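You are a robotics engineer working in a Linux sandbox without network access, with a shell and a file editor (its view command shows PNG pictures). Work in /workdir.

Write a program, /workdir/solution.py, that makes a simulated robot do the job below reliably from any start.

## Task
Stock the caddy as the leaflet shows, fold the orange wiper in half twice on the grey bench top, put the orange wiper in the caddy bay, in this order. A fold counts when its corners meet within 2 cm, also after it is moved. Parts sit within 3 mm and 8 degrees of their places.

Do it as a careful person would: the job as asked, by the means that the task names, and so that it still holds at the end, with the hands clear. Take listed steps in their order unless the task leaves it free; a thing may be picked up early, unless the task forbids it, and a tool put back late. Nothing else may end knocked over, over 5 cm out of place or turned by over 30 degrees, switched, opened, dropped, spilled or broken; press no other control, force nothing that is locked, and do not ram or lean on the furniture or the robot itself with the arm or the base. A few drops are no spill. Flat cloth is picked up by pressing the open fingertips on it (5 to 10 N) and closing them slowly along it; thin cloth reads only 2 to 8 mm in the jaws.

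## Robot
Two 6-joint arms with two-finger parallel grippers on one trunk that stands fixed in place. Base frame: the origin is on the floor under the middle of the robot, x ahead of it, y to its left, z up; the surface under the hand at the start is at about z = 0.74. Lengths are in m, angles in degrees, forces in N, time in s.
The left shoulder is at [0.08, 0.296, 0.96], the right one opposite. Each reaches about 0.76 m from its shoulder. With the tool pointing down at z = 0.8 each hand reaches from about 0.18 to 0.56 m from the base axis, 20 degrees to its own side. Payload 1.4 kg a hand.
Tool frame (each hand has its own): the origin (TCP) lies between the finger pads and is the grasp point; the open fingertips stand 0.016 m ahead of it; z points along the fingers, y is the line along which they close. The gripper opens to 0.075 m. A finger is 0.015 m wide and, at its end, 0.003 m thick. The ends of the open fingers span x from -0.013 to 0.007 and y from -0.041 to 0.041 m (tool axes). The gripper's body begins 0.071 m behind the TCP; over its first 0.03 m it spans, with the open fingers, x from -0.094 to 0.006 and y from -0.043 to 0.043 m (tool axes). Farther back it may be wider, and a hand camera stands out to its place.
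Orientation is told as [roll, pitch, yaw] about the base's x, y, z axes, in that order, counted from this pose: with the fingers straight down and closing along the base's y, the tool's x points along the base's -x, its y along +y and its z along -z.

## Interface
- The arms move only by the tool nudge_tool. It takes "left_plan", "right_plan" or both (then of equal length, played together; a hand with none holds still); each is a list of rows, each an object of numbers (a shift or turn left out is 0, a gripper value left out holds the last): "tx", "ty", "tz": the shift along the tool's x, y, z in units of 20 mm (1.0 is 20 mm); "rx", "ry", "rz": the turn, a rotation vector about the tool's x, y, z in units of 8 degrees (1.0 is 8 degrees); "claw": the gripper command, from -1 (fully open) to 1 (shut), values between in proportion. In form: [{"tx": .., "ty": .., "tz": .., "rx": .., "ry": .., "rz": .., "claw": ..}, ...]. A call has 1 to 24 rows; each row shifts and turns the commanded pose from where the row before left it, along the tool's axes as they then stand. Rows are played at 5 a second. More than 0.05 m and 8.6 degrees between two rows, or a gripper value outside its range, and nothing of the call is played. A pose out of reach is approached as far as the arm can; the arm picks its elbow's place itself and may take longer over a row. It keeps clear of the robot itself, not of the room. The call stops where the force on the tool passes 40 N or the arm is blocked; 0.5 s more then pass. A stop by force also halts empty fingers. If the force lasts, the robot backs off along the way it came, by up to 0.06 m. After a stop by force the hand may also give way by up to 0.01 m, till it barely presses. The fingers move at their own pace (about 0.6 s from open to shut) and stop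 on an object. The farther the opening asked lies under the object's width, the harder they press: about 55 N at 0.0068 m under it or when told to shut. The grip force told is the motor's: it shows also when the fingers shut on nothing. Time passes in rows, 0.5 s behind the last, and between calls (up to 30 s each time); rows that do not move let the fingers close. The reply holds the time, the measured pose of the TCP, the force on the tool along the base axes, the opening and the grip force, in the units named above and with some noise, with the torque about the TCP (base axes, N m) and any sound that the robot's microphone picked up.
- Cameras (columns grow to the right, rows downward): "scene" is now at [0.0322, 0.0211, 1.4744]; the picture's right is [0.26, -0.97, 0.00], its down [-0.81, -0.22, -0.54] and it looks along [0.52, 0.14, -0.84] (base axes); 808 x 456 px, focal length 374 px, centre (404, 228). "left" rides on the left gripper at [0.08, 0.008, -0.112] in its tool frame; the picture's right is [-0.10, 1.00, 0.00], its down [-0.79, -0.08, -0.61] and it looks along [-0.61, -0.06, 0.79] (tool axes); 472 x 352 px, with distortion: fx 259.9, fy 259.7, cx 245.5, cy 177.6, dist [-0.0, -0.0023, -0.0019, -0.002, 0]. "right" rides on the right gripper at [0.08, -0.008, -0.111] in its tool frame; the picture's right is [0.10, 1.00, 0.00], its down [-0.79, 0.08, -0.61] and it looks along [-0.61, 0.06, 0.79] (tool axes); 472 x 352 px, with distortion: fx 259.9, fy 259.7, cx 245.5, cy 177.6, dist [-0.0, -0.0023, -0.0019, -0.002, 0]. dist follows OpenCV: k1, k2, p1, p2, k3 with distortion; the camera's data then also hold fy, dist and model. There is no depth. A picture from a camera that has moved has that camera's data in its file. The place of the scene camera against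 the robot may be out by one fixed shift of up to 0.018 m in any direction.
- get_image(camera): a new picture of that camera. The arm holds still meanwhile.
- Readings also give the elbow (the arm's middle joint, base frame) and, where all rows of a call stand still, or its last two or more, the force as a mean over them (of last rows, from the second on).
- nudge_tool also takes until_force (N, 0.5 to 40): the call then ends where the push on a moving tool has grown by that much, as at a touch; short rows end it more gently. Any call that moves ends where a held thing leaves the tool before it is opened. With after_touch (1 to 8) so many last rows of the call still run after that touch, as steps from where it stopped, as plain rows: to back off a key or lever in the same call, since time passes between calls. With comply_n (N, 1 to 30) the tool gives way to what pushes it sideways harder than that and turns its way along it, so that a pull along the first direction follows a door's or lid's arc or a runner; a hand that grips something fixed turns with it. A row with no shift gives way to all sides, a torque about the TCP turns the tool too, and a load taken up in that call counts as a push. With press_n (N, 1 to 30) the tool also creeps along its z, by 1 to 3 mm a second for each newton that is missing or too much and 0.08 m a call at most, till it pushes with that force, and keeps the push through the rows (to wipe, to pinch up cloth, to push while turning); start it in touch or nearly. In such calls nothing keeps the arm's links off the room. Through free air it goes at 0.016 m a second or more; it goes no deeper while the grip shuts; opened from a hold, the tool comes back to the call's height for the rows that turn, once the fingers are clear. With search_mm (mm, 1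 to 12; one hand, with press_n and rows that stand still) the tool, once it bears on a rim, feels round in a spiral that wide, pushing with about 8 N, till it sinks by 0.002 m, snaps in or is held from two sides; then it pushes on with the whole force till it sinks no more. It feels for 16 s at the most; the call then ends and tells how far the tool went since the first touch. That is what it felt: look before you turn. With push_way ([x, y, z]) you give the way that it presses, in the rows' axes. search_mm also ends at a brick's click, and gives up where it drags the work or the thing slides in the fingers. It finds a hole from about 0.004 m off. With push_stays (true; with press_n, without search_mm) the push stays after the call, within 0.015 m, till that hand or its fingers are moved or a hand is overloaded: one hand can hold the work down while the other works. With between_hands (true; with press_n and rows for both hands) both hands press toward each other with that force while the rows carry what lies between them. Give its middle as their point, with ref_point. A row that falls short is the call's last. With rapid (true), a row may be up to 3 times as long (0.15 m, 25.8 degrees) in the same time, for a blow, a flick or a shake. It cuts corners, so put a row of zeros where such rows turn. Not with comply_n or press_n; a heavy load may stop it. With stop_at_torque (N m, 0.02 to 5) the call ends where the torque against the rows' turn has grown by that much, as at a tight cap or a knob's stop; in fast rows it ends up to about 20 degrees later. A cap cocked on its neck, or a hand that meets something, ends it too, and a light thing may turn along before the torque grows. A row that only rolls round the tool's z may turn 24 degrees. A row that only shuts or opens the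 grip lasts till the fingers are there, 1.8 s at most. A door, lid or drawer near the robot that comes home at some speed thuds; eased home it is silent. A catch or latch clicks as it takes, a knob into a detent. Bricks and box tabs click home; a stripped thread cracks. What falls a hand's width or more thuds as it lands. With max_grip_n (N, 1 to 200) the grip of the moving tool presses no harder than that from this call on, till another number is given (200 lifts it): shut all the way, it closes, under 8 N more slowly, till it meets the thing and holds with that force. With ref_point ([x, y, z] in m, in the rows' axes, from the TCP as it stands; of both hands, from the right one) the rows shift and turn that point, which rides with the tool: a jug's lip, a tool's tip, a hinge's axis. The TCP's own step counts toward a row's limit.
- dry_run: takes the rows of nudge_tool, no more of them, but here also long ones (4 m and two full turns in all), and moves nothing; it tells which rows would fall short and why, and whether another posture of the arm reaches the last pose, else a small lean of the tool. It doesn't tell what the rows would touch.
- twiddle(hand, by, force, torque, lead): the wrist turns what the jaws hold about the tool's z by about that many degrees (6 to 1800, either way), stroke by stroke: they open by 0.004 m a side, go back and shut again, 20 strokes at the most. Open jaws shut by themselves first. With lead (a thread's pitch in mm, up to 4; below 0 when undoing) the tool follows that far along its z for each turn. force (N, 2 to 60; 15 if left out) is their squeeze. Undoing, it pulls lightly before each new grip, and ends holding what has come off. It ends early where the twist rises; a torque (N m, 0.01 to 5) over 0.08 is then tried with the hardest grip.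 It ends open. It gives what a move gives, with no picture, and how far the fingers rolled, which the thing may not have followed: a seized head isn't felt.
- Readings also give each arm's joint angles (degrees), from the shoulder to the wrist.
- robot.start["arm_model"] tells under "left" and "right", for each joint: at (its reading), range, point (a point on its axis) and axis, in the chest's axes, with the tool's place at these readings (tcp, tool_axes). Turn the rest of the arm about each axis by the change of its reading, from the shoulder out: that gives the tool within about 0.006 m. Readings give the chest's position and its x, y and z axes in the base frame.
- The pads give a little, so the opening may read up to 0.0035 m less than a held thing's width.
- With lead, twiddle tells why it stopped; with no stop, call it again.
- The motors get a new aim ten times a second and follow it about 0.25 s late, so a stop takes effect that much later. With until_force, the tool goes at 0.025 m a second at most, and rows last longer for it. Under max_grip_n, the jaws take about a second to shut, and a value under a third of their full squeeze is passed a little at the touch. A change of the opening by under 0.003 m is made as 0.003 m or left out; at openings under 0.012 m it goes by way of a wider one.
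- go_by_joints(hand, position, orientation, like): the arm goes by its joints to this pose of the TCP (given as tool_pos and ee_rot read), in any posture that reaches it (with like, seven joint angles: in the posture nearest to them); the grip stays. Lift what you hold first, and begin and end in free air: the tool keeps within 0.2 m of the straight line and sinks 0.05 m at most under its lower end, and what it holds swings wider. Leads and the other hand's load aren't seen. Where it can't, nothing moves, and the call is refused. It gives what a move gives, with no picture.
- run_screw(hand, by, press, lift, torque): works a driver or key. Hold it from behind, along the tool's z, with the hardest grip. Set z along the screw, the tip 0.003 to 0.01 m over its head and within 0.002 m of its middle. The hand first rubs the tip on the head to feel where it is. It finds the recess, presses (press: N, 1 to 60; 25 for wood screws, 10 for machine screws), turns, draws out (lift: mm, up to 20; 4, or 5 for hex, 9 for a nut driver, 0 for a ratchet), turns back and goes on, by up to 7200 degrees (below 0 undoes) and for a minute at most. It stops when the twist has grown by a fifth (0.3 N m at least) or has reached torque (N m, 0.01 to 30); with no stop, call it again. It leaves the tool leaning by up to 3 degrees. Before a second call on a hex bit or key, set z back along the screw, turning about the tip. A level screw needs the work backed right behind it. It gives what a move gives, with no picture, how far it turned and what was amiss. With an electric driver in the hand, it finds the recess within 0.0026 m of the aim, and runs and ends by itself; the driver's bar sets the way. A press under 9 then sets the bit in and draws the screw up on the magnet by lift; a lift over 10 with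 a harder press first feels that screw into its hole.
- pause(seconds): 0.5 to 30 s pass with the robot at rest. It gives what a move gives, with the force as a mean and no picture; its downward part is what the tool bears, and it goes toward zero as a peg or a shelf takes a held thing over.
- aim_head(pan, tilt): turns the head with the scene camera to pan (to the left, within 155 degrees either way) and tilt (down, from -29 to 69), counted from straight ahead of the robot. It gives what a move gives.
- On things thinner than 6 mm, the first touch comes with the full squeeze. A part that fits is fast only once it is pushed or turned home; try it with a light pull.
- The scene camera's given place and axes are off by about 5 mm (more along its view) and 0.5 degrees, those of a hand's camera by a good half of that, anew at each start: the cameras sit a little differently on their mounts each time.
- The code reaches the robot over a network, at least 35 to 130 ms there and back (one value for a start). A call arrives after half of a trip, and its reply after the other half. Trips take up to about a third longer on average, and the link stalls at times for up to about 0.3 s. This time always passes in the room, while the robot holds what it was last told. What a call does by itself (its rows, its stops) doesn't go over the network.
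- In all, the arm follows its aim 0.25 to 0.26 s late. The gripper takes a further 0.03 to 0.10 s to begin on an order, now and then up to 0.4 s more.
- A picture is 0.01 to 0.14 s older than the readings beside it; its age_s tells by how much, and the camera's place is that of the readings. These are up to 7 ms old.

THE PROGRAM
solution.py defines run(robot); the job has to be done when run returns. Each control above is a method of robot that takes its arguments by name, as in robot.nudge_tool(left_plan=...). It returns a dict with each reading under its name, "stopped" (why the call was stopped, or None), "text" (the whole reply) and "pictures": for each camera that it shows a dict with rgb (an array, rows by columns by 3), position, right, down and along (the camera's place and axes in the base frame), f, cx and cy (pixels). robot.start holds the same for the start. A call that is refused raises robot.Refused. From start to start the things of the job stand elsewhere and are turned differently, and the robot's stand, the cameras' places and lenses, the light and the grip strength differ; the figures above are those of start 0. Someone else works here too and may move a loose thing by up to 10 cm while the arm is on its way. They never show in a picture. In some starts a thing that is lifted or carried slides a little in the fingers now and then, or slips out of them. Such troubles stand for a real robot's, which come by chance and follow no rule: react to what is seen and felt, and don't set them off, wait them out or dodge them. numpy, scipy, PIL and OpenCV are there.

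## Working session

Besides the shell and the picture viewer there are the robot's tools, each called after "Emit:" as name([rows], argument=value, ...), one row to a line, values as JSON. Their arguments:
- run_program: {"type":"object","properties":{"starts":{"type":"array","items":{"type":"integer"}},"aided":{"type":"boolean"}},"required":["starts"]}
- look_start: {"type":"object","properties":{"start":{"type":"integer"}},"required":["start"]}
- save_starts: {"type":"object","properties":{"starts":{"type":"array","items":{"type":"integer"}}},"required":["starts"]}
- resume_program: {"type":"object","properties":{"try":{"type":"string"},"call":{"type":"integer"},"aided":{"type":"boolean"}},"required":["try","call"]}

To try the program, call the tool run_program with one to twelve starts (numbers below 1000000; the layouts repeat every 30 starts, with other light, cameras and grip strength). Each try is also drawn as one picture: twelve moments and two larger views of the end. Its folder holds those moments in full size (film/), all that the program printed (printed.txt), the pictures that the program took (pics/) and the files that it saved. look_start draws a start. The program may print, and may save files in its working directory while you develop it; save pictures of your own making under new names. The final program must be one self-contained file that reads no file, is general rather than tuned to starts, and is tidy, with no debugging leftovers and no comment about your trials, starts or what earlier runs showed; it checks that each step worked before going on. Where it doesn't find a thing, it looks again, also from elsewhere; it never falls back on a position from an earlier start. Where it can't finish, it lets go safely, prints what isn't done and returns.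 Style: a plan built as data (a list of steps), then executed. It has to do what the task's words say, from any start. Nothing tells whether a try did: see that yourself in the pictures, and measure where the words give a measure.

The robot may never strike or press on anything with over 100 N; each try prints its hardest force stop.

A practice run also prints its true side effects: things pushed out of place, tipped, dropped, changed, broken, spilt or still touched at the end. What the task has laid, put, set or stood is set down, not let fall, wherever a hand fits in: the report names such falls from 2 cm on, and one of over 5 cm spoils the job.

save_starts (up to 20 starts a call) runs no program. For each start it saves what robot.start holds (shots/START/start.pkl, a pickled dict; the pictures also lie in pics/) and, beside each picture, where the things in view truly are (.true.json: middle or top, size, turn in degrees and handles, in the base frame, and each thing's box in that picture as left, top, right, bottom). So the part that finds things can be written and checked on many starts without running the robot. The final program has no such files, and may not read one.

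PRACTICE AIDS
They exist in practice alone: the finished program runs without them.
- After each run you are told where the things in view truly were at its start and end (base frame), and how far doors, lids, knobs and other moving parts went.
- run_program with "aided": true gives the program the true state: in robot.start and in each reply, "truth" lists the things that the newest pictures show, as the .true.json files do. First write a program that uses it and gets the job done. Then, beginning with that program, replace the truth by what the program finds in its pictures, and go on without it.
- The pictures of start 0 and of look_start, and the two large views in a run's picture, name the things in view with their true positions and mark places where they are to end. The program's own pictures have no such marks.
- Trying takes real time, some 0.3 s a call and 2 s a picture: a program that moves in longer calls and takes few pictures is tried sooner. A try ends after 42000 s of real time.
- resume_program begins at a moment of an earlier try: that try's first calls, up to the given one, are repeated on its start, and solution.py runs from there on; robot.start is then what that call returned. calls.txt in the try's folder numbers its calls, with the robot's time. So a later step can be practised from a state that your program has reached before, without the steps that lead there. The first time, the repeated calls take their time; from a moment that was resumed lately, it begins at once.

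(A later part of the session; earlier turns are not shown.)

View /workdir/view/v.png

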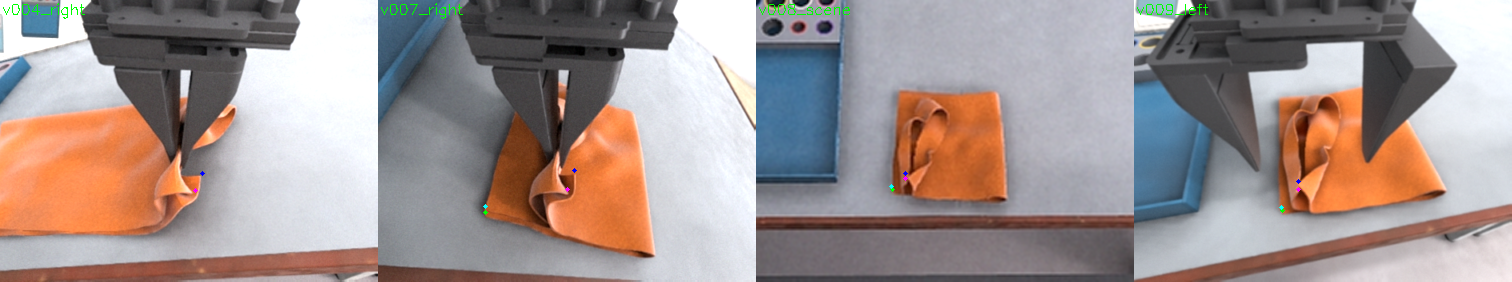

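```bash
cd /workdir/dev; ls; ls src; wc -l src/*; cat plan.py; cat B.sh; cat D.sh; cat RR.sh
```

```text
B.sh
D.sh
FF.sh
L.sh
RR.sh
S.sh
SS.sh
V.sh
a1.py
an1.py
an2.py
build.py
c1.py
c10.py
c11.py
c12.py
c12lib.py
c13.py
c14.py
c14lib.py
c15.py
c16.py
c17.py
c18.py
c19.py
c2.py
c20.py
c21.py
c22.py
c23.py
c24.py
c25.py
c26.py
c27.py
c28.py
c29.py
c3.py
c30.py
c31.py
c32.py
c33.py
c34.py
c35.py
c36.py
c37.py
c38.py
c39.py
c4.py
c40.py
c41.py
c42.py
c43.py
c43lib.py
c44.py
c45t.py
c46t.py
c47t.py
c48t.py
c49.py
c5.py
c50t.py
c51t.py
c52.py
c53.py
c54.py
c6.py
c7.py
c8.py
c8lib.py
c9.py
cal.pkl
calcache.pkl
cat136.pkl
chk.py
crop.py
cu.py
cur.py
cyc.py
d1.py
d2.py
dbg.py
e.py
e1.py
e2.py
e3.py
e4.py
e5.py
e6.py
e7.py
e8.py
e9.py
empty.py
explore.py
f1.py
f2.py
f3.py
f4.py
f5.py
feat0.pkl
feat1.pkl
fit1.py
fit2.py
fit3.py
fit4.py
fit5.py
full.py
g1.py
g2.py
geo0.py
hand0.py
heaps.py
held136.pkl
hyp0.pkl
hyp1.pkl
k1.py
k2.py
k3.py
k4.py
k5.py
keepD.pkl
kin.py
lib.py
loop.py
mix.py
mm.py
mock.py
mont.py
mv.py
none.py
old_62.py
old_62b.py
old_62e.py
old_64e.py
old_64f.py
old_64g.py
old_64h.py
old_66.py
old_66_folding.py
old_66b.py
old_66c.py
old_66d.py
old_66e.py
old_66f.py
old_66g.py
old_66h.py
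old_66i.py
old_66j.py
old_66k.py
old_66l.py
old_66m.py
old_66n.py
old_66o.py
old_66p.py
old_66q.py
old_66r.py
old_66s.py
old_arm.py
old_fold1.py
old_fold2.py
old_handling.py
old_wiper.py
old_wiper2.py
old_wiper3.py
p1.py
p1fit.py
parts0.py
parts1.py
plan.py
q1.py
q10.py
q11.py
q11a.txt
q2.py
q20.py
q21.py
q22.py
q23.py
q24.py
q3.py
q4.py
q5.py
q6.py
q7.py
q8.py
q9.py
r1.py
r10.py
r11.py
r12.py
r13.py
r14.py
r15.py
r2.py
r3.py
r4.py
r5.py
r6.py
r7.py
r8.py
r9.py
regrip.py
rooms.py
s1.py
s2.py
s3.py
sc.py
src
sv.py
t1.py
t2.py
t_f.py
t_far.py
t_h.py
t_l.py
t_r.py
t_s.py
t_u.py
t_vp.py
tips0.py
trk.py
tu.py
vs.py
zz.py
00_head.py
10_arm.py
20_view.py
25_things.py
30_deck.py
35_parts.py
40_room.py
45_survey.py
50_stocking.py
60_wiper.py
62_handling.py
64_spreading.py
66_folding.py
90_run.py
   109 src/00_head.py
   307 src/10_arm.py
   105 src/20_view.py
   148 src/25_things.py
   286 src/30_deck.py
   167 src/35_parts.py
   198 src/40_room.py
   218 src/45_survey.py
   321 src/50_stocking.py
   161 src/60_wiper.py
   203 src/62_handling.py
   176 src/64_spreading.py
   371 src/66_folding.py
   128 src/90_run.py
  2898 total
def layout_of(robot):
    return _CAL.get(start_sig(robot),{}).get('start')
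def run(robot):
    n=layout_of(robot); rig,caddy=dev_setup(robot); parts,_D.until=ARGS; plan=make_plan()
    if n in parts or n is None: room=replace(find_room(rig.look('scene'),rig.arms),caddy=caddy)
    else: room=dev_room(caddy,rig.arms); plan=plan[-5:]
    with suppress(TimeUp):
        while True:
            dbg('DONE',execute(plan,rig,room)); plan=plan[-5:]
#!/bin/bash
# B.sh template 'args' [start] [lib]
cd /workdir/dev; (cat ${4:-loop.py}; sed "s/ARGS/$2/" $1) > cur.py; python3 build.py cur.py ${3:-25}
#!/bin/bash
# digest of the newest run(s)
cd /workdir/runs; for d in $(ls -d [0-9]*_* | sort -n | tail -${1:-1}); do echo "== $d $(ls $d/v*.pkl | wc -l) views"; grep -E "ST |APART|BEHIND|RESULT|TROUBLE|CRASH|\] closed \[|Error|Trouble|PLIES" $d/log.txt | sed -E 's/^\[[0-9]+s (c[0-9]+) t[0-9.]+\]/\1/' | cut -c1-150; done
#!/bin/bash
# RR.sh N : outcome digest of the last N runs
cd /workdir/runs; for R in $(ls -d $1_*); do echo -n "$R: "; python3 - $R <<'PY'
import re,sys
out=[];err=''
for l in open(sys.argv[1]+'/log.txt'):
    m=re.match(r'\[\d+s c(\d+) t([\d.]+)\] (.*)',l)
    if not m: continue
    c,t,x=m.groups()
    e=re.match(r'# (\w+) fold1 err \[([\d. e-]+)\] all ([\d.]+)',x)
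    if e: err={'fold1':'/'.join(str(round(1e3*float(v))) for v in e[2].split()),'fold2':str(round(1e3*float(e[3]))),'align':'/'.join(str(round(1e3*float(v))) for v in e[2].split()),**dict.fromkeys(('stow','tidy','bay'),str(round(1e3*float(e[3]))))}.get(e[1],'')
    if x.startswith('TROUBLE'): out.append('!'+' '.join(x.split()[2:])[-22:].replace(' ','_'))
    if x.startswith('RESULT'):
        _,n,ok=x.split()[:3]; out.append(n+(f'({err})' if err else '')+('+' if ok=='True' else '-')+(f'c{c}' if ok=='True' else ''))
print(' '.join(out),'t',t)
PY
done
```

```bash
cd /workdir/dev; cat src/90_run.py; cat src/66_folding.py
```

```text
# ---------------------------------------------------------------- the job


@dataclass
class Step:
    """A step of the job: how it is done, how its result is checked, and how the robot gets clear after trouble.

    A step that has spoilt the work goes back to the one named by back_to. When its tries are used up,
    the job goes on without it, unless it is vital.
    """

    name: str
    do: Callable
    check: Callable
    recover: Callable
    tries: int
    back_to: str = None
    vital: bool = False


def look_over(rig, room):
    """The wiper's outline with the hands out of the way; where it does not show, the head looks round."""
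    park(rig, room)
    for pan in (0, -25, 25):
        with suppress(Trouble):
            if pan:
                rig.take(rig.robot.aim_head(pan=pan, tilt=HEAD_TILT))
            room.wiper = Outline(view := rig.look("scene"))
            break
    else:
        room.wiper = None
    if pan:
        rig.take(rig.robot.aim_head(pan=0, tilt=HEAD_TILT))
    if room.wiper is None:
        raise Trouble("the wiper is not found")
    dbg_survey(room.wiper)  #dbg
    if not pan and (room.floor(room.wiper.points) == BENCH_Z).all():
        follow_caddy(rig, room, view)
    return room.wiper


def wiper_step(name, do, check, tries, **options):
    def act(rig, room):
        outline, room.wiper = room.wiper or look_over(rig, room), None
        do(rig, room, outline)

    return Step(name, act, lambda rig, room: check(rig, room, look_over(rig, room)), let_go, tries, **options)


def make_plan():
    spreading = "spread the wiper out"
    return [
        Step("find the parts", survey_room, lambda rig, room: not missing_kinds(room), regain_parts, tries=2),
        *(Step(f"put the {kind.name} into its socket", partial(stock, kind), partial(is_seated, kind), regain_parts, tries=5) for kind in KINDS),
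        Step("free the hands", free_hands, lambda rig, room: not room.held, regain_parts, tries=3),
        wiper_step(spreading, spread_wiper, lies_flat, tries=30, vital=True),
        wiper_step("fold the wiper in half", fold_first, partial(lies_halved, within=0.045), tries=6, back_to=spreading, vital=True),
        wiper_step("bring the corners together", match_corners, lies_halved, tries=6, back_to=spreading),
        wiper_step("fold the wiper in half again", fold_second, lies_stacked, tries=5, back_to=spreading),
        wiper_step("put the wiper into the bay", stow_wiper, lies_in_bay, tries=4, back_to=spreading),
    ]


def attempt(action, rig, room):
    """What an action gives, or the trouble that it ran into."""
    try:
        return action(rig, room)
    except (Trouble, rig.robot.Refused, ValueError) as trouble:
        dbg_trouble(trouble)  #dbg
        print(f"Trouble: {trouble}")
        return Trouble(trouble)


def holds_good(step, rig, room):
    result = attempt(step.check, rig, room)
    return bool(result) and not isinstance(result, Trouble)


def execute(plan, rig, room):
    """Go through the plan, checking each step and repeating what has failed; tells the steps that are not done."""
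    names, failures, undone, index = [step.name for step in plan], Counter(), set(), 0
    while index < len(plan):
        step = plan[index]
        dbg_step(step, rig, room)  #dbg
        broken_off = isinstance(attempt(step.do, rig, room), Trouble)
        if broken_off:
            attempt(step.recover, rig, room)
        if not broken_off and holds_good(step, rig, room):
            dbg_result(step, room, True)  #dbg
            undone.discard(step.name)
            index += 1
            continue
        dbg_result(step, room, False)  #dbg
        failures[step.name] += 1
        undone.add(step.name)
        if failures[step.name] >= step.tries:
            if step.vital:
                return [name for name in names if name in undone or name in names[index:]]
            index += 1
        elif step.back_to and not (broken_off and failures[step.name] % 2 and holds_good(plan[index - 1], rig, room)):
            index = names.index(step.back_to)
    return [name for name in names if name in undone]


def get_bearings(rig, _=None):
    """Find the caddy and the room, and fit the arms and the scene camera to them."""
    rig.swing({hand: park_pose(hand) for hand in SIDE})
    rig.take(rig.robot.aim_head(pan=0, tilt=HEAD_TILT))
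    view = rig.look("scene")
    room = find_room(view, rig.arms)
    caddy = calibrate(rig, room)
    view = rig.look("scene")
    rig.scene_error = fit_scene_camera(view, caddy, find_room(view, rig.arms).caddy)
    return replace(find_room(rig.look("scene"), rig.arms), caddy=caddy)


def run(robot):
    rig, plan = Rig(robot), make_plan()
    undone = [step.name for step in plan]
    for _ in range(3):
        room = attempt(get_bearings, rig, None)
        if not isinstance(room, Trouble):
            undone = execute(plan, rig, room)
            attempt(free_hands, rig, room)
            break
    print("Not done: " + "; ".join(undone) if undone else "The job is done.")
# ---------------------------------------------------------------- folding the wiper

HALF_SIDE = WIPER_SIDE / 2
TAUT = 0.003
# For a number of plies: how deep their edge is gathered, how high the finger on them stands, and the weight on the fingers.
GATHERS = {1: (0.032, 0.0014, 4.5), 2: (0.036, 0.0038, 4.5), 4: (0.06, 0.0065, 5.0)}
# Stations of a held edge: how far it is inward of its place, and how high.
DRAWING = [(0.292, 0.303), (0.231, 0.256), (0.165, 0.216), (0.099, 0.161), (0.05, 0.099), (0.017, 0.047), (0, 0.008)]
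TRAILING = [(0.215, 0.165), (0.19, 0.128), (0.15, 0.112), (0.11, 0.095), (0.07, 0.068), (0.03, 0.035), (0, 0.012)]
# Stretches of the ways over the second fold and into the bay, each with the hand's roll, turn and lean at its end.
FLIPPING = [([(0.26, 0.05), (0.23, 0.088), (0.173, 0.11), (0.121, 0.1)], (35, 30, 15)),
            ([(0.073, 0.067)], (50, 25, 10)),
            ([(0.043, 0.04), (0.025, 0.026), (0.017, 0.014)], (60, 0, 0))]
INTO_BAY = [([(0.15, 0.19, 0.1)], (20, 0, 0)),
            ([(0.15, 0.145, 0.1), (0.14, 0.122, 0.09), (0.12, 0.1, 0.072), (0.098, 0.078, 0.052), (0.076, 0.056, 0.034)], (30, 5, 0)),
            ([(0.056, 0.036, 0.016), (0.04, 0.018, 0)], (30, 0, 0))]
END_GAP, CREEP, STOW_GAP = 0.03, 0.005, 0.018
CORNER_OPENING, INSETS = 0.036, {"left": 0.003, "right": 0.005}
MATCHED, APART = (0.009, 0.011, 0.014, 0.017), 0.03


@dataclass
class Hem:
    """An edge of the wiper with a corner for each hand. The cloth lies ahead of it, or behind it if it is mirrored."""

    corners: dict
    mirrored: bool = False

    @classmethod
    def near(cls, outline, heading=180):
        """The side of a four-sided outline that faces a heading."""
        return cls({hand: outline.frame[(outline.frame @ level(heading - 45 * side)).argmax()] for hand, side in SIDE.items()})

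    @classmethod
    def running(cls, corner, heading, length, mirrored=False):
        return cls({"left": corner, "right": corner + length * level(heading)}, mirrored)

    @property
    def middle(self):
        return np.mean(list(self.corners.values()), 0)

    @property
    def length(self):
        return np.linalg.norm(self.corners["right"] - self.corners["left"])

    @property
    def along(self):
        return unit(self.corners["right"] - self.corners["left"])

    @property
    def inward(self):
        return np.cross(UP, self.along) * (-1 if self.mirrored else 1)


def smooth_hem(outline, far, depth, within):
    """The near or far hem, if it has its full length and the cloth lies smooth for a depth behind it."""
    for left, right in permutations(outline.corners, 2):
        hem = Hem({"left": left.point, "right": right.point}, far)
        offsets = (outline.points[outline.sure] - hem.middle) @ np.c_[hem.along, hem.inward]
        along, inward = offsets[offsets[:, 1] < depth].T
        flaws = [abs(hem.length - WIPER_SIDE), left.blunt, right.blunt, np.abs(np.minimum(HALF_SIDE - np.abs(along), inward)).max()]
        if hem.along[1] < -0.75 and max(flaws) < 0.1: dbg('hem', far, np.round(flaws, 3), round(outline.area / WIPER_SIDE**2, 2))  #dbg
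        if hem.along[1] < -0.75 and max(flaws) < within:
            return hem


def near_hem(outline, within=0.02):
    return smooth_hem(outline, False, 0.04, within)


def gather(edge, inward, facing, plies):
    """A pinch that takes all plies at a point of an edge: one fingertip pins them, the other sweeps along the bench."""
    depth, rise, weight = GATHERS[plies]
    place = edge + (depth - 0.008) / 2 * inward + (BENCH_Z - WIPER_Z + 0.0008 + 0.33 * rise) * UP
    return Pinch(place, inward, depth + 0.008, inward * (depth + 0.008) / 2, facing, rise=rise, weight=weight)


def edge_gathers(hem, hand, inset):
    inside = SIDE[hand] * hem.along
    return [gather(hem.corners[hand] + (gap + inset) * inside, hem.inward, facing * inside, 1) for facing, gap in ((1, 0.006), (-1, 0.021))]


def middle_pleats(line, hand):
    """Pleats that raise the end of a line across the cloth."""
    inside = SIDE[hand] * line.along
    return [Pinch(line.corners[hand] + gap * inside, level(heading_of(line.inward) + turn), facing=facing * inside, cost=(turn / 10) ** 2)
            for facing, gap in ((1, 0.01), (-1, 0.024)) for turn in (0, -15, 15, -30, 30) if facing == SIDE[hand]]


def hem_holds(room, hem, pinches_at):
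    """Holds for both hands at the ends of an edge, or None."""
    if hem is None or min(corner[0] for corner in hem.corners.values()) < room.front + 0.008:
        return None
    holds, cost = best_holds(room, {hand: pinches_at(hem, hand) for hand in SIDE})
    dbg('chosen', cost, holds and [(round(h.heading), h.lean) for h in holds.values()])  #dbg
    return holds if cost < 40 else None


def ends_on(outline, line):
    """A line across the cloth, with its ends on the outline."""
    along, across = ((outline.points - line.middle) @ np.c_[line.along, line.inward]).T
    ends = {hand: along[(np.abs(across) < 0.015) & (side * along < 0)] for hand, side in SIDE.items()}
    return Hem({hand: line.middle + line.along * np.median(np.r_[each, 0]) for hand, each in ends.items()})


def middle_line(room, outline):
    """The line across the middle of the open cloth, measured from the hem that trailed, and the holds for its ends; or None."""
    hem = room.trailed is not None and smooth_hem(outline, room.trailed == 0, HALF_SIDE + 0.02, 0.023)
    if hem:
        middle = ends_on(outline, Hem({hand: corner + HALF_SIDE * hem.inward - 0.014 * level(0) for hand, corner in hem.corners.items()}))
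        holds = hem_holds(room, middle, middle_pleats)
        return holds and (middle, holds)


def lies_flat(rig, room, outline):
    """Whether the cloth lies open and square, where the hands can take it."""
    return bool(outline.area > 0.83 * WIPER_SIDE**2 and middle_line(room, outline))


def lies_halved(rig, room, outline, within=0.022):
    return bool(outline.misfit(HALF_SIDE + 0.005, WIPER_SIDE) < within and Hem.near(outline).length > 1.5 * HALF_SIDE)


def lies_stacked(rig, room, outline):
    """Whether the cloth lies folded twice, with its corners together."""
    return outline.misfit(HALF_SIDE, HALF_SIDE) < 0.04 and corners_apart(rig, room, outline) < APART


def lies_in_bay(rig, room, outline):
    offsets = carry(np.linalg.inv(room.caddy), outline.points) - BAY_MIDDLE
    return np.abs(offsets[:, :2]).max() < BAY_HALF + 0.008 and lies_stacked(rig, room, outline)


def corner_offsets(outline, hem, corner, depth, within=0.025):
    """How far inward of a hem's expected corner its edge and, for a depth, its side show; None for what is hidden."""
    offsets = (outline.points[outline.sure] - hem.corners[corner]) @ np.c_[hem.inward, SIDE[corner] * hem.along]
    found = [None, None]
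    for axis, last in enumerate((0.075, depth)):
        run = offsets[:, 1 - axis] - (found[0] or 0)
        near = (np.abs(offsets[:, axis]) < within) & (run > 0.006) & (run < last)
        if near.sum() > 10:
            found[axis] = np.median(offsets[near, axis])
    dbg('edge off', corner, found)  #dbg
    return found


def sight_edge(rig, edge, within=0.025, depth=0.045):
    """The edge with its corners where the hands' cameras show them."""
    corners = {}
    for hand, corner in edge.corners.items():
        across, along = corner_offsets(Outline(rig.look(hand), corner), edge, hand, depth, within)
        corners[hand] = corner + (across or 0) * edge.inward + (along or 0) * SIDE[hand] * edge.along
    return replace(edge, corners=corners)


def take_hem(rig, room, hem, holds, sighted=True):
    """Take an edge, sighted again from close by; tells the holds and where each lies from its corner, along the edge and inward."""
    if holds is None:
        raise Trouble("the hands cannot take the wiper where it lies")
    hover_over(rig, room, holds, 0.04)
    seen = sight_edge(rig, hem) if sighted else hem
    holds = close_on(rig, {hand: hold.moved(pose_of(seen.corners[hand] - hem.corners[hand])) for hand, hold in holds.items()})
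    offsets = {hand: (hold.pinch.at(0) - seen.corners[hand]) @ np.c_[seen.along, seen.inward] for hand, hold in holds.items()}
    return holds, {hand: offset - [SIDE[hand] * TAUT, 0] for hand, offset in offsets.items()}


def hinged(along):
    """The stiffness of hands that turn most easily about an edge."""
    return np.r_[6 - 5.5 * along[:2] ** 2, 3]


def tracks_over(place, offsets, stations):
    """Ways for both hands through stations: distances inward of their places on an edge, and heights."""
    return {hand: place.corners[hand] + offset @ [place.along, place.inward] + np.asarray(stations) @ [place.inward, UP] for hand, offset in offsets.items()}


def axes_of(holds):
    return {hand: hold.axes for hand, hold in holds.items()}


def hang_and_lay(rig, room, hem, axes, offsets, place, stations):
    """Lift a held edge to the first station over a place and go through the others; tells the hands' axes for that place."""
    turn = turn_about_z(wrapped(heading_of(place.along) - heading_of(hem.along)))
    axes, tracks = {hand: turn[:3, :3] @ each for hand, each in axes.items()}, tracks_over(place, offsets, stations)
    carry_wiper(rig, room, {hand: track[0] for hand, track in tracks.items()}, axes, stiffness=hinged(unit(hem.along + place.along)))
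    rig.look('scene'); W('hanging'); ST('hang')  #dbg
    lead_wiper(rig, room, {hand: track[1:] for hand, track in tracks.items()}, axes, stiffness=hinged(place.along))
    return axes


def open_along(rig, way, weight, opening=0.04, hands=SIDE):
    """Open the hands while they move along a way by half of their opening, and lift them."""
    [rig.look(hand) for hand in hands]; ST('down')  #dbg
    openings = line(0.003, opening, 8)
    rig.press({hand: [shifted(rig.arms[hand].pose, each / 2 * way) for each in openings] for hand in hands},
              dict.fromkeys(hands, [weight * (0.7 * way - UP)] * len(openings)), dict.fromkeys(hands, openings))
    lift_off(rig, dict.fromkeys(hands, weight), 0.045)


def draw_back(rig, room, near, holds):
    """Hang the open cloth from its near hem and lay it out toward the robot."""
    place = Hem.running(working_corner(room) + [0.006, 0.015, 0], -92, WIPER_SIDE)
    holds, offsets = take_hem(rig, room, near, holds)
    axes = hang_and_lay(rig, room, near, axes_of(holds), offsets, place, DRAWING)
    ends = tracks_over(place, offsets, [0, BENCH_Z - WIPER_Z])
    touch_down(rig, {hand: at_tip(end, axes[hand]) for hand, end in ends.items()}, dict.fromkeys(SIDE, 3.0))
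    open_along(rig, -place.inward, 3.0)
    room.trailed = 0


def turn_over(rig, room, near, holds):
    """Hang the open cloth from its near hem and lay it out away from the robot, so that the other hem comes near."""
    place = Hem.running(working_corner(room) + [0.31, -0.005, 0.012], -90, min(near.length + 0.025, WIPER_SIDE), mirrored=True)
    holds, offsets = take_hem(rig, room, near, holds)
    hang_and_lay(rig, room, near, axes_of(holds), offsets, place, DRAWING)
    let_go(rig, room)
    room.trailed = 180


def fold_first(rig, room, outline):
    """Lift the cloth by its middle line until the halves hang, and lay them down with their corners toward the robot."""
    if not lies_flat(rig, room, outline):
        raise Trouble("the wiper does not lie flat")
    middle, holds = middle_line(room, outline)
    dbg_flat()  #dbg
    place = Hem.running(working_corner(room) + [0.15, -0.015, 0], -90, WIPER_SIDE, mirrored=True)
    holds, offsets = take_hem(rig, room, middle, holds, sighted=False)
    hang_and_lay(rig, room, middle, axes_of(holds), offsets, place, TRAILING)
    open_along(rig, -place.inward, 0.0)
    room.lowest, room.goes = {}, []


def corner_pleats(hem, corners):
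    """Pleats along a hem that take the top ply alone, near its corners."""
    ways = {hand: SIDE[hand] * hem.along for hand in corners}
    return {hand: [Pinch(corner + 0.016 * hem.inward + (0.012 + CORNER_OPENING / 2) * ways[hand], ways[hand], CORNER_OPENING,
                         ways[hand] * CORNER_OPENING / 2, hem.inward, weight=6.0)] for hand, corner in corners.items()}


def move_corners(rig, room, holds, shifts):
    """Pinch up corners of the top ply, shift them, and smooth the pleats out again."""
    hover_over(rig, room, holds, 0.025)
    holds = {hand: hold.moved(pose_of(shifts[hand])) for hand, hold in pinch_up(rig, holds).items()}
    if holds:
        tracks = {hand: [hold.pinch.at(0) + 0.022 * UP - shifts[hand] / 2, hold.pinch.at(0) + 0.015 * UP] for hand, hold in holds.items()}
        lead_wiper(rig, room, tracks, axes_of(holds), step=0.012)
        weights, openings = dict.fromkeys(holds, 6.0), line(0.003, CORNER_OPENING + 0.004, 10)
        misses = touch_down(rig, {hand: hold.pose(0) for hand, hold in holds.items()}, weights)
        rig.press({hand: [shifted(hold.pose(0), misses[hand] - each / 2 * hold.pinch.way) for each in openings] for hand, hold in holds.items()},
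                  {hand: [-3 * hold.pinch.way - weights[hand] * UP] * len(openings) for hand, hold in holds.items()},
                  dict.fromkeys(holds, openings))
        lift_off(rig, weights, 0.035)


def sight_plies(rig, room, outline, hands, plies):
    """For the folded cloth's near corners: the top ply's corner and the outline's tip, from close by."""
    hem, z = Hem.near(outline), room.floor(outline.middle) + 0.001 * plies
    corners = {hand: at_height(hem.corners[hand], z) for hand in hands}
    idle = None if "right" in hands else rig.arms["right"].balls
    hover_over(rig, room, choose_holds(room, corner_pleats(hem, corners), idle), 0.045, FULL_OPENING)
    return {hand: ply_corners(rig.look(hand), corner, np.array([hem.inward, SIDE[hand] * hem.along])) for hand, corner in corners.items()}


def match_corners(rig, room, outline):
    """Bring the top ply's near corners onto the ones that show below them, or that did so before."""
    hem = Hem.near(outline)
    for within in MATCHED:
        tops = {}
        for hand, (tops[hand], tip) in sight_plies(rig, room, outline, SIDE, 2).items():
            if hand not in room.lowest or np.linalg.norm(tip - tops[hand]) > 0.006:
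                room.lowest[hand] = tip
        misses = {hand: room.lowest[hand] + INSETS[hand] * SIDE[hand] * hem.along - top for hand, top in tops.items()}
        shifts, worst = {hand: miss + 0.003 * hem.inward for hand, miss in misses.items()}, max(map(np.linalg.norm, misses.values()))
        dbg_plies(hem, WIPER_Z, tops, shifts, worst, room)  #dbg
        if worst < within:
            return
        if worst < 0.08 and within != MATCHED[-1]:
            move_corners(rig, room, choose_holds(room, corner_pleats(hem, tops)), shifts)
    raise Trouble("the wiper's corners do not meet")


def corners_apart(rig, room, outline):
    """How far the corners of the twice folded cloth lie apart, as far as they show or did so before."""
    top, tip = sight_plies(rig, room, outline, ["left"], 4)["left"]
    dbg_apart(room, outline, top, tip)  #dbg
    return pdist(np.array([top, tip, room.lowest.get("left", tip)])[:, :2]).max()


def side_edge(outline, hand):
    """The folded cloth's edge on a hand's side, from its near corner to its far one."""
    edge = Hem.near(outline, 90 * SIDE[hand])
    return Hem({"left": edge.corners[other(hand)], "right": edge.corners[hand]}, mirrored=hand == "left")


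def sight_corner(rig, hand, edge, depth=0.045):
    """The edge moved to where a hand's camera shows its near corner."""
    across, along = corner_offsets(Outline(rig.look(hand), edge.corners["left"], edge.middle[2]), edge, "left", depth)
    shift = (across or 0) * edge.inward + (along or 0) * edge.along
    return replace(edge, corners={each: point + shift for each, point in edge.corners.items()})


def rolled(axes, roll, turn=0, lean=0):
    """Axes of a hand that has rolled about the edge that it holds, its back toward the left, and then turned and leaned."""
    rolling = Rotation.from_rotvec(roll * level(heading_of(axes[:, 1]) + 90), degrees=True)
    return (Rotation.from_euler("zy", [turn, -lean], degrees=True) * rolling).as_matrix() @ axes


def slip_off(rig, hand, opening):
    """Open a hand with its lower finger at rest, and draw it back, out from under the edge that it held."""
    rig.look(hand); ST('down')  #dbg
    _, across, ahead = rig.arms[hand].pose[:3, :3].T
    rig.shift({hand: opening / 2 * across * np.sign(across[2])}, jaws={hand: opening}, rest=2)
    rig.shift({hand: -0.06 * ahead}, step=0.012)


def stays_behind(view, edge):
    """Whether a ply still lies on the bench beside the fingers that have gathered an edge."""
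    depth = (tip_of(view.tool) - edge.middle) @ edge.inward
    places = edge.corners["left"] + Chart((0.01, depth - 0.024), (0.025, depth - 0.015), 0.002).points(0)[..., :2] @ [edge.along, edge.inward]
    dbg_behind(view, places)  #dbg
    return view.sample(view.project(places), wiper_cover(view)).mean() > 0.4


def take_edge(rig, room, hand, edge, gap, plies):
    """Gather all plies of an edge at a gap from its near corner; tells the hand's axes and the gap as it came about."""
    for _ in range(4):
        pinch = gather(edge.corners["left"] + gap * edge.along, edge.inward, edge.along, plies)
        holds = choose_holds(room, {hand: [pinch]}, rig.arms[other(hand)].balls)
        hover_over(rig, room, holds, 0.04)
        seen = sight_corner(rig, hand, edge)
        ST('taking')  #dbg
        hold = close_on(rig, {hand: holds[hand].moved(pose_of(seen.middle - edge.middle))})[hand]
        axes, tip, edge = {hand: rolled(hold.axes, 30 * SIDE[hand])}, hold.pinch.at(0), seen
        if not stays_behind(rig.look(hand), edge):
            return hold.axes, (tip - edge.corners["left"]) @ edge.along
        lead_wiper(rig, room, {hand: tip + 0.005 * edge.inward + np.outer([0.025, 0.012], UP)}, axes, stiffness=hinged(edge.along))
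        slip_off(rig, hand, 0.035)
    raise Trouble("the fingers do not catch all plies")


def fold_second(rig, room, outline):
    """Take the doubled cloth's right end and bring it over onto the left one."""
    goal = side_edge(outline, "left")
    axes, gap = take_edge(rig, room, "right", side_edge(outline, "right"), END_GAP, 2)
    for stations, angles in FLIPPING:
        track = goal.corners["left"] + (gap + CREEP) * goal.along + np.array(stations) @ [goal.inward, UP]
        lead_wiper(rig, room, {"right": track}, {"right": rolled(axes, *angles)}, stiffness=hinged(goal.along), step=0.02, rest=2)
        if stations is not FLIPPING[-1][0]:
            goal = sight_corner(rig, "right", goal, 0.03)
    rig.settle({"right": at_tip(track[-1], rig.arms["right"].pose[:3, :3])}, within=0.003, tries=1)
    dbg('aims', goal.corners["left"], track[-1], tips(rig))  #dbg
    slip_off(rig, "right", 0.016)


def stow_wiper(rig, room, outline):
    """Hang the folded cloth from its open edge, close to its four corners, and lay it out in the bay from right to left."""
    edge = side_edge(Outline(rig.look("scene"), z=room.floor(outline.middle) + 0.002), "left")
    axes, gap = take_edge(rig, room, "left", edge, STOW_GAP, 4)
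    ST('closed')  #dbg
    corner = at_height(carry(room.caddy, BAY_MIDDLE + [-HALF_SIDE / 2, HALF_SIDE / 2, 0]), BAY_Z)
    place = Hem.running(corner, heading_of(room.caddy[:3, 0]), HALF_SIDE, mirrored=True)
    axes = rolled(axes, 0, heading_of(place.along) - heading_of(edge.along))
    for stations, angles in INTO_BAY:
        track = place.corners["left"] + gap * place.along + np.array(stations) @ [place.inward, UP, place.along]
        if stations is INTO_BAY[0][0]:
            carry_wiper(rig, room, {"left": track[0]}, {"left": rolled(axes, *angles)}, stiffness=hinged(place.along))
        else:
            lead_wiper(rig, room, {"left": track}, {"left": rolled(axes, *angles)}, stiffness=hinged(place.along), step=0.02)
        rig.look('left'); ST('stage')  #dbg
    slip_off(rig, "left", 0.035)
    room.lowest = {}
```

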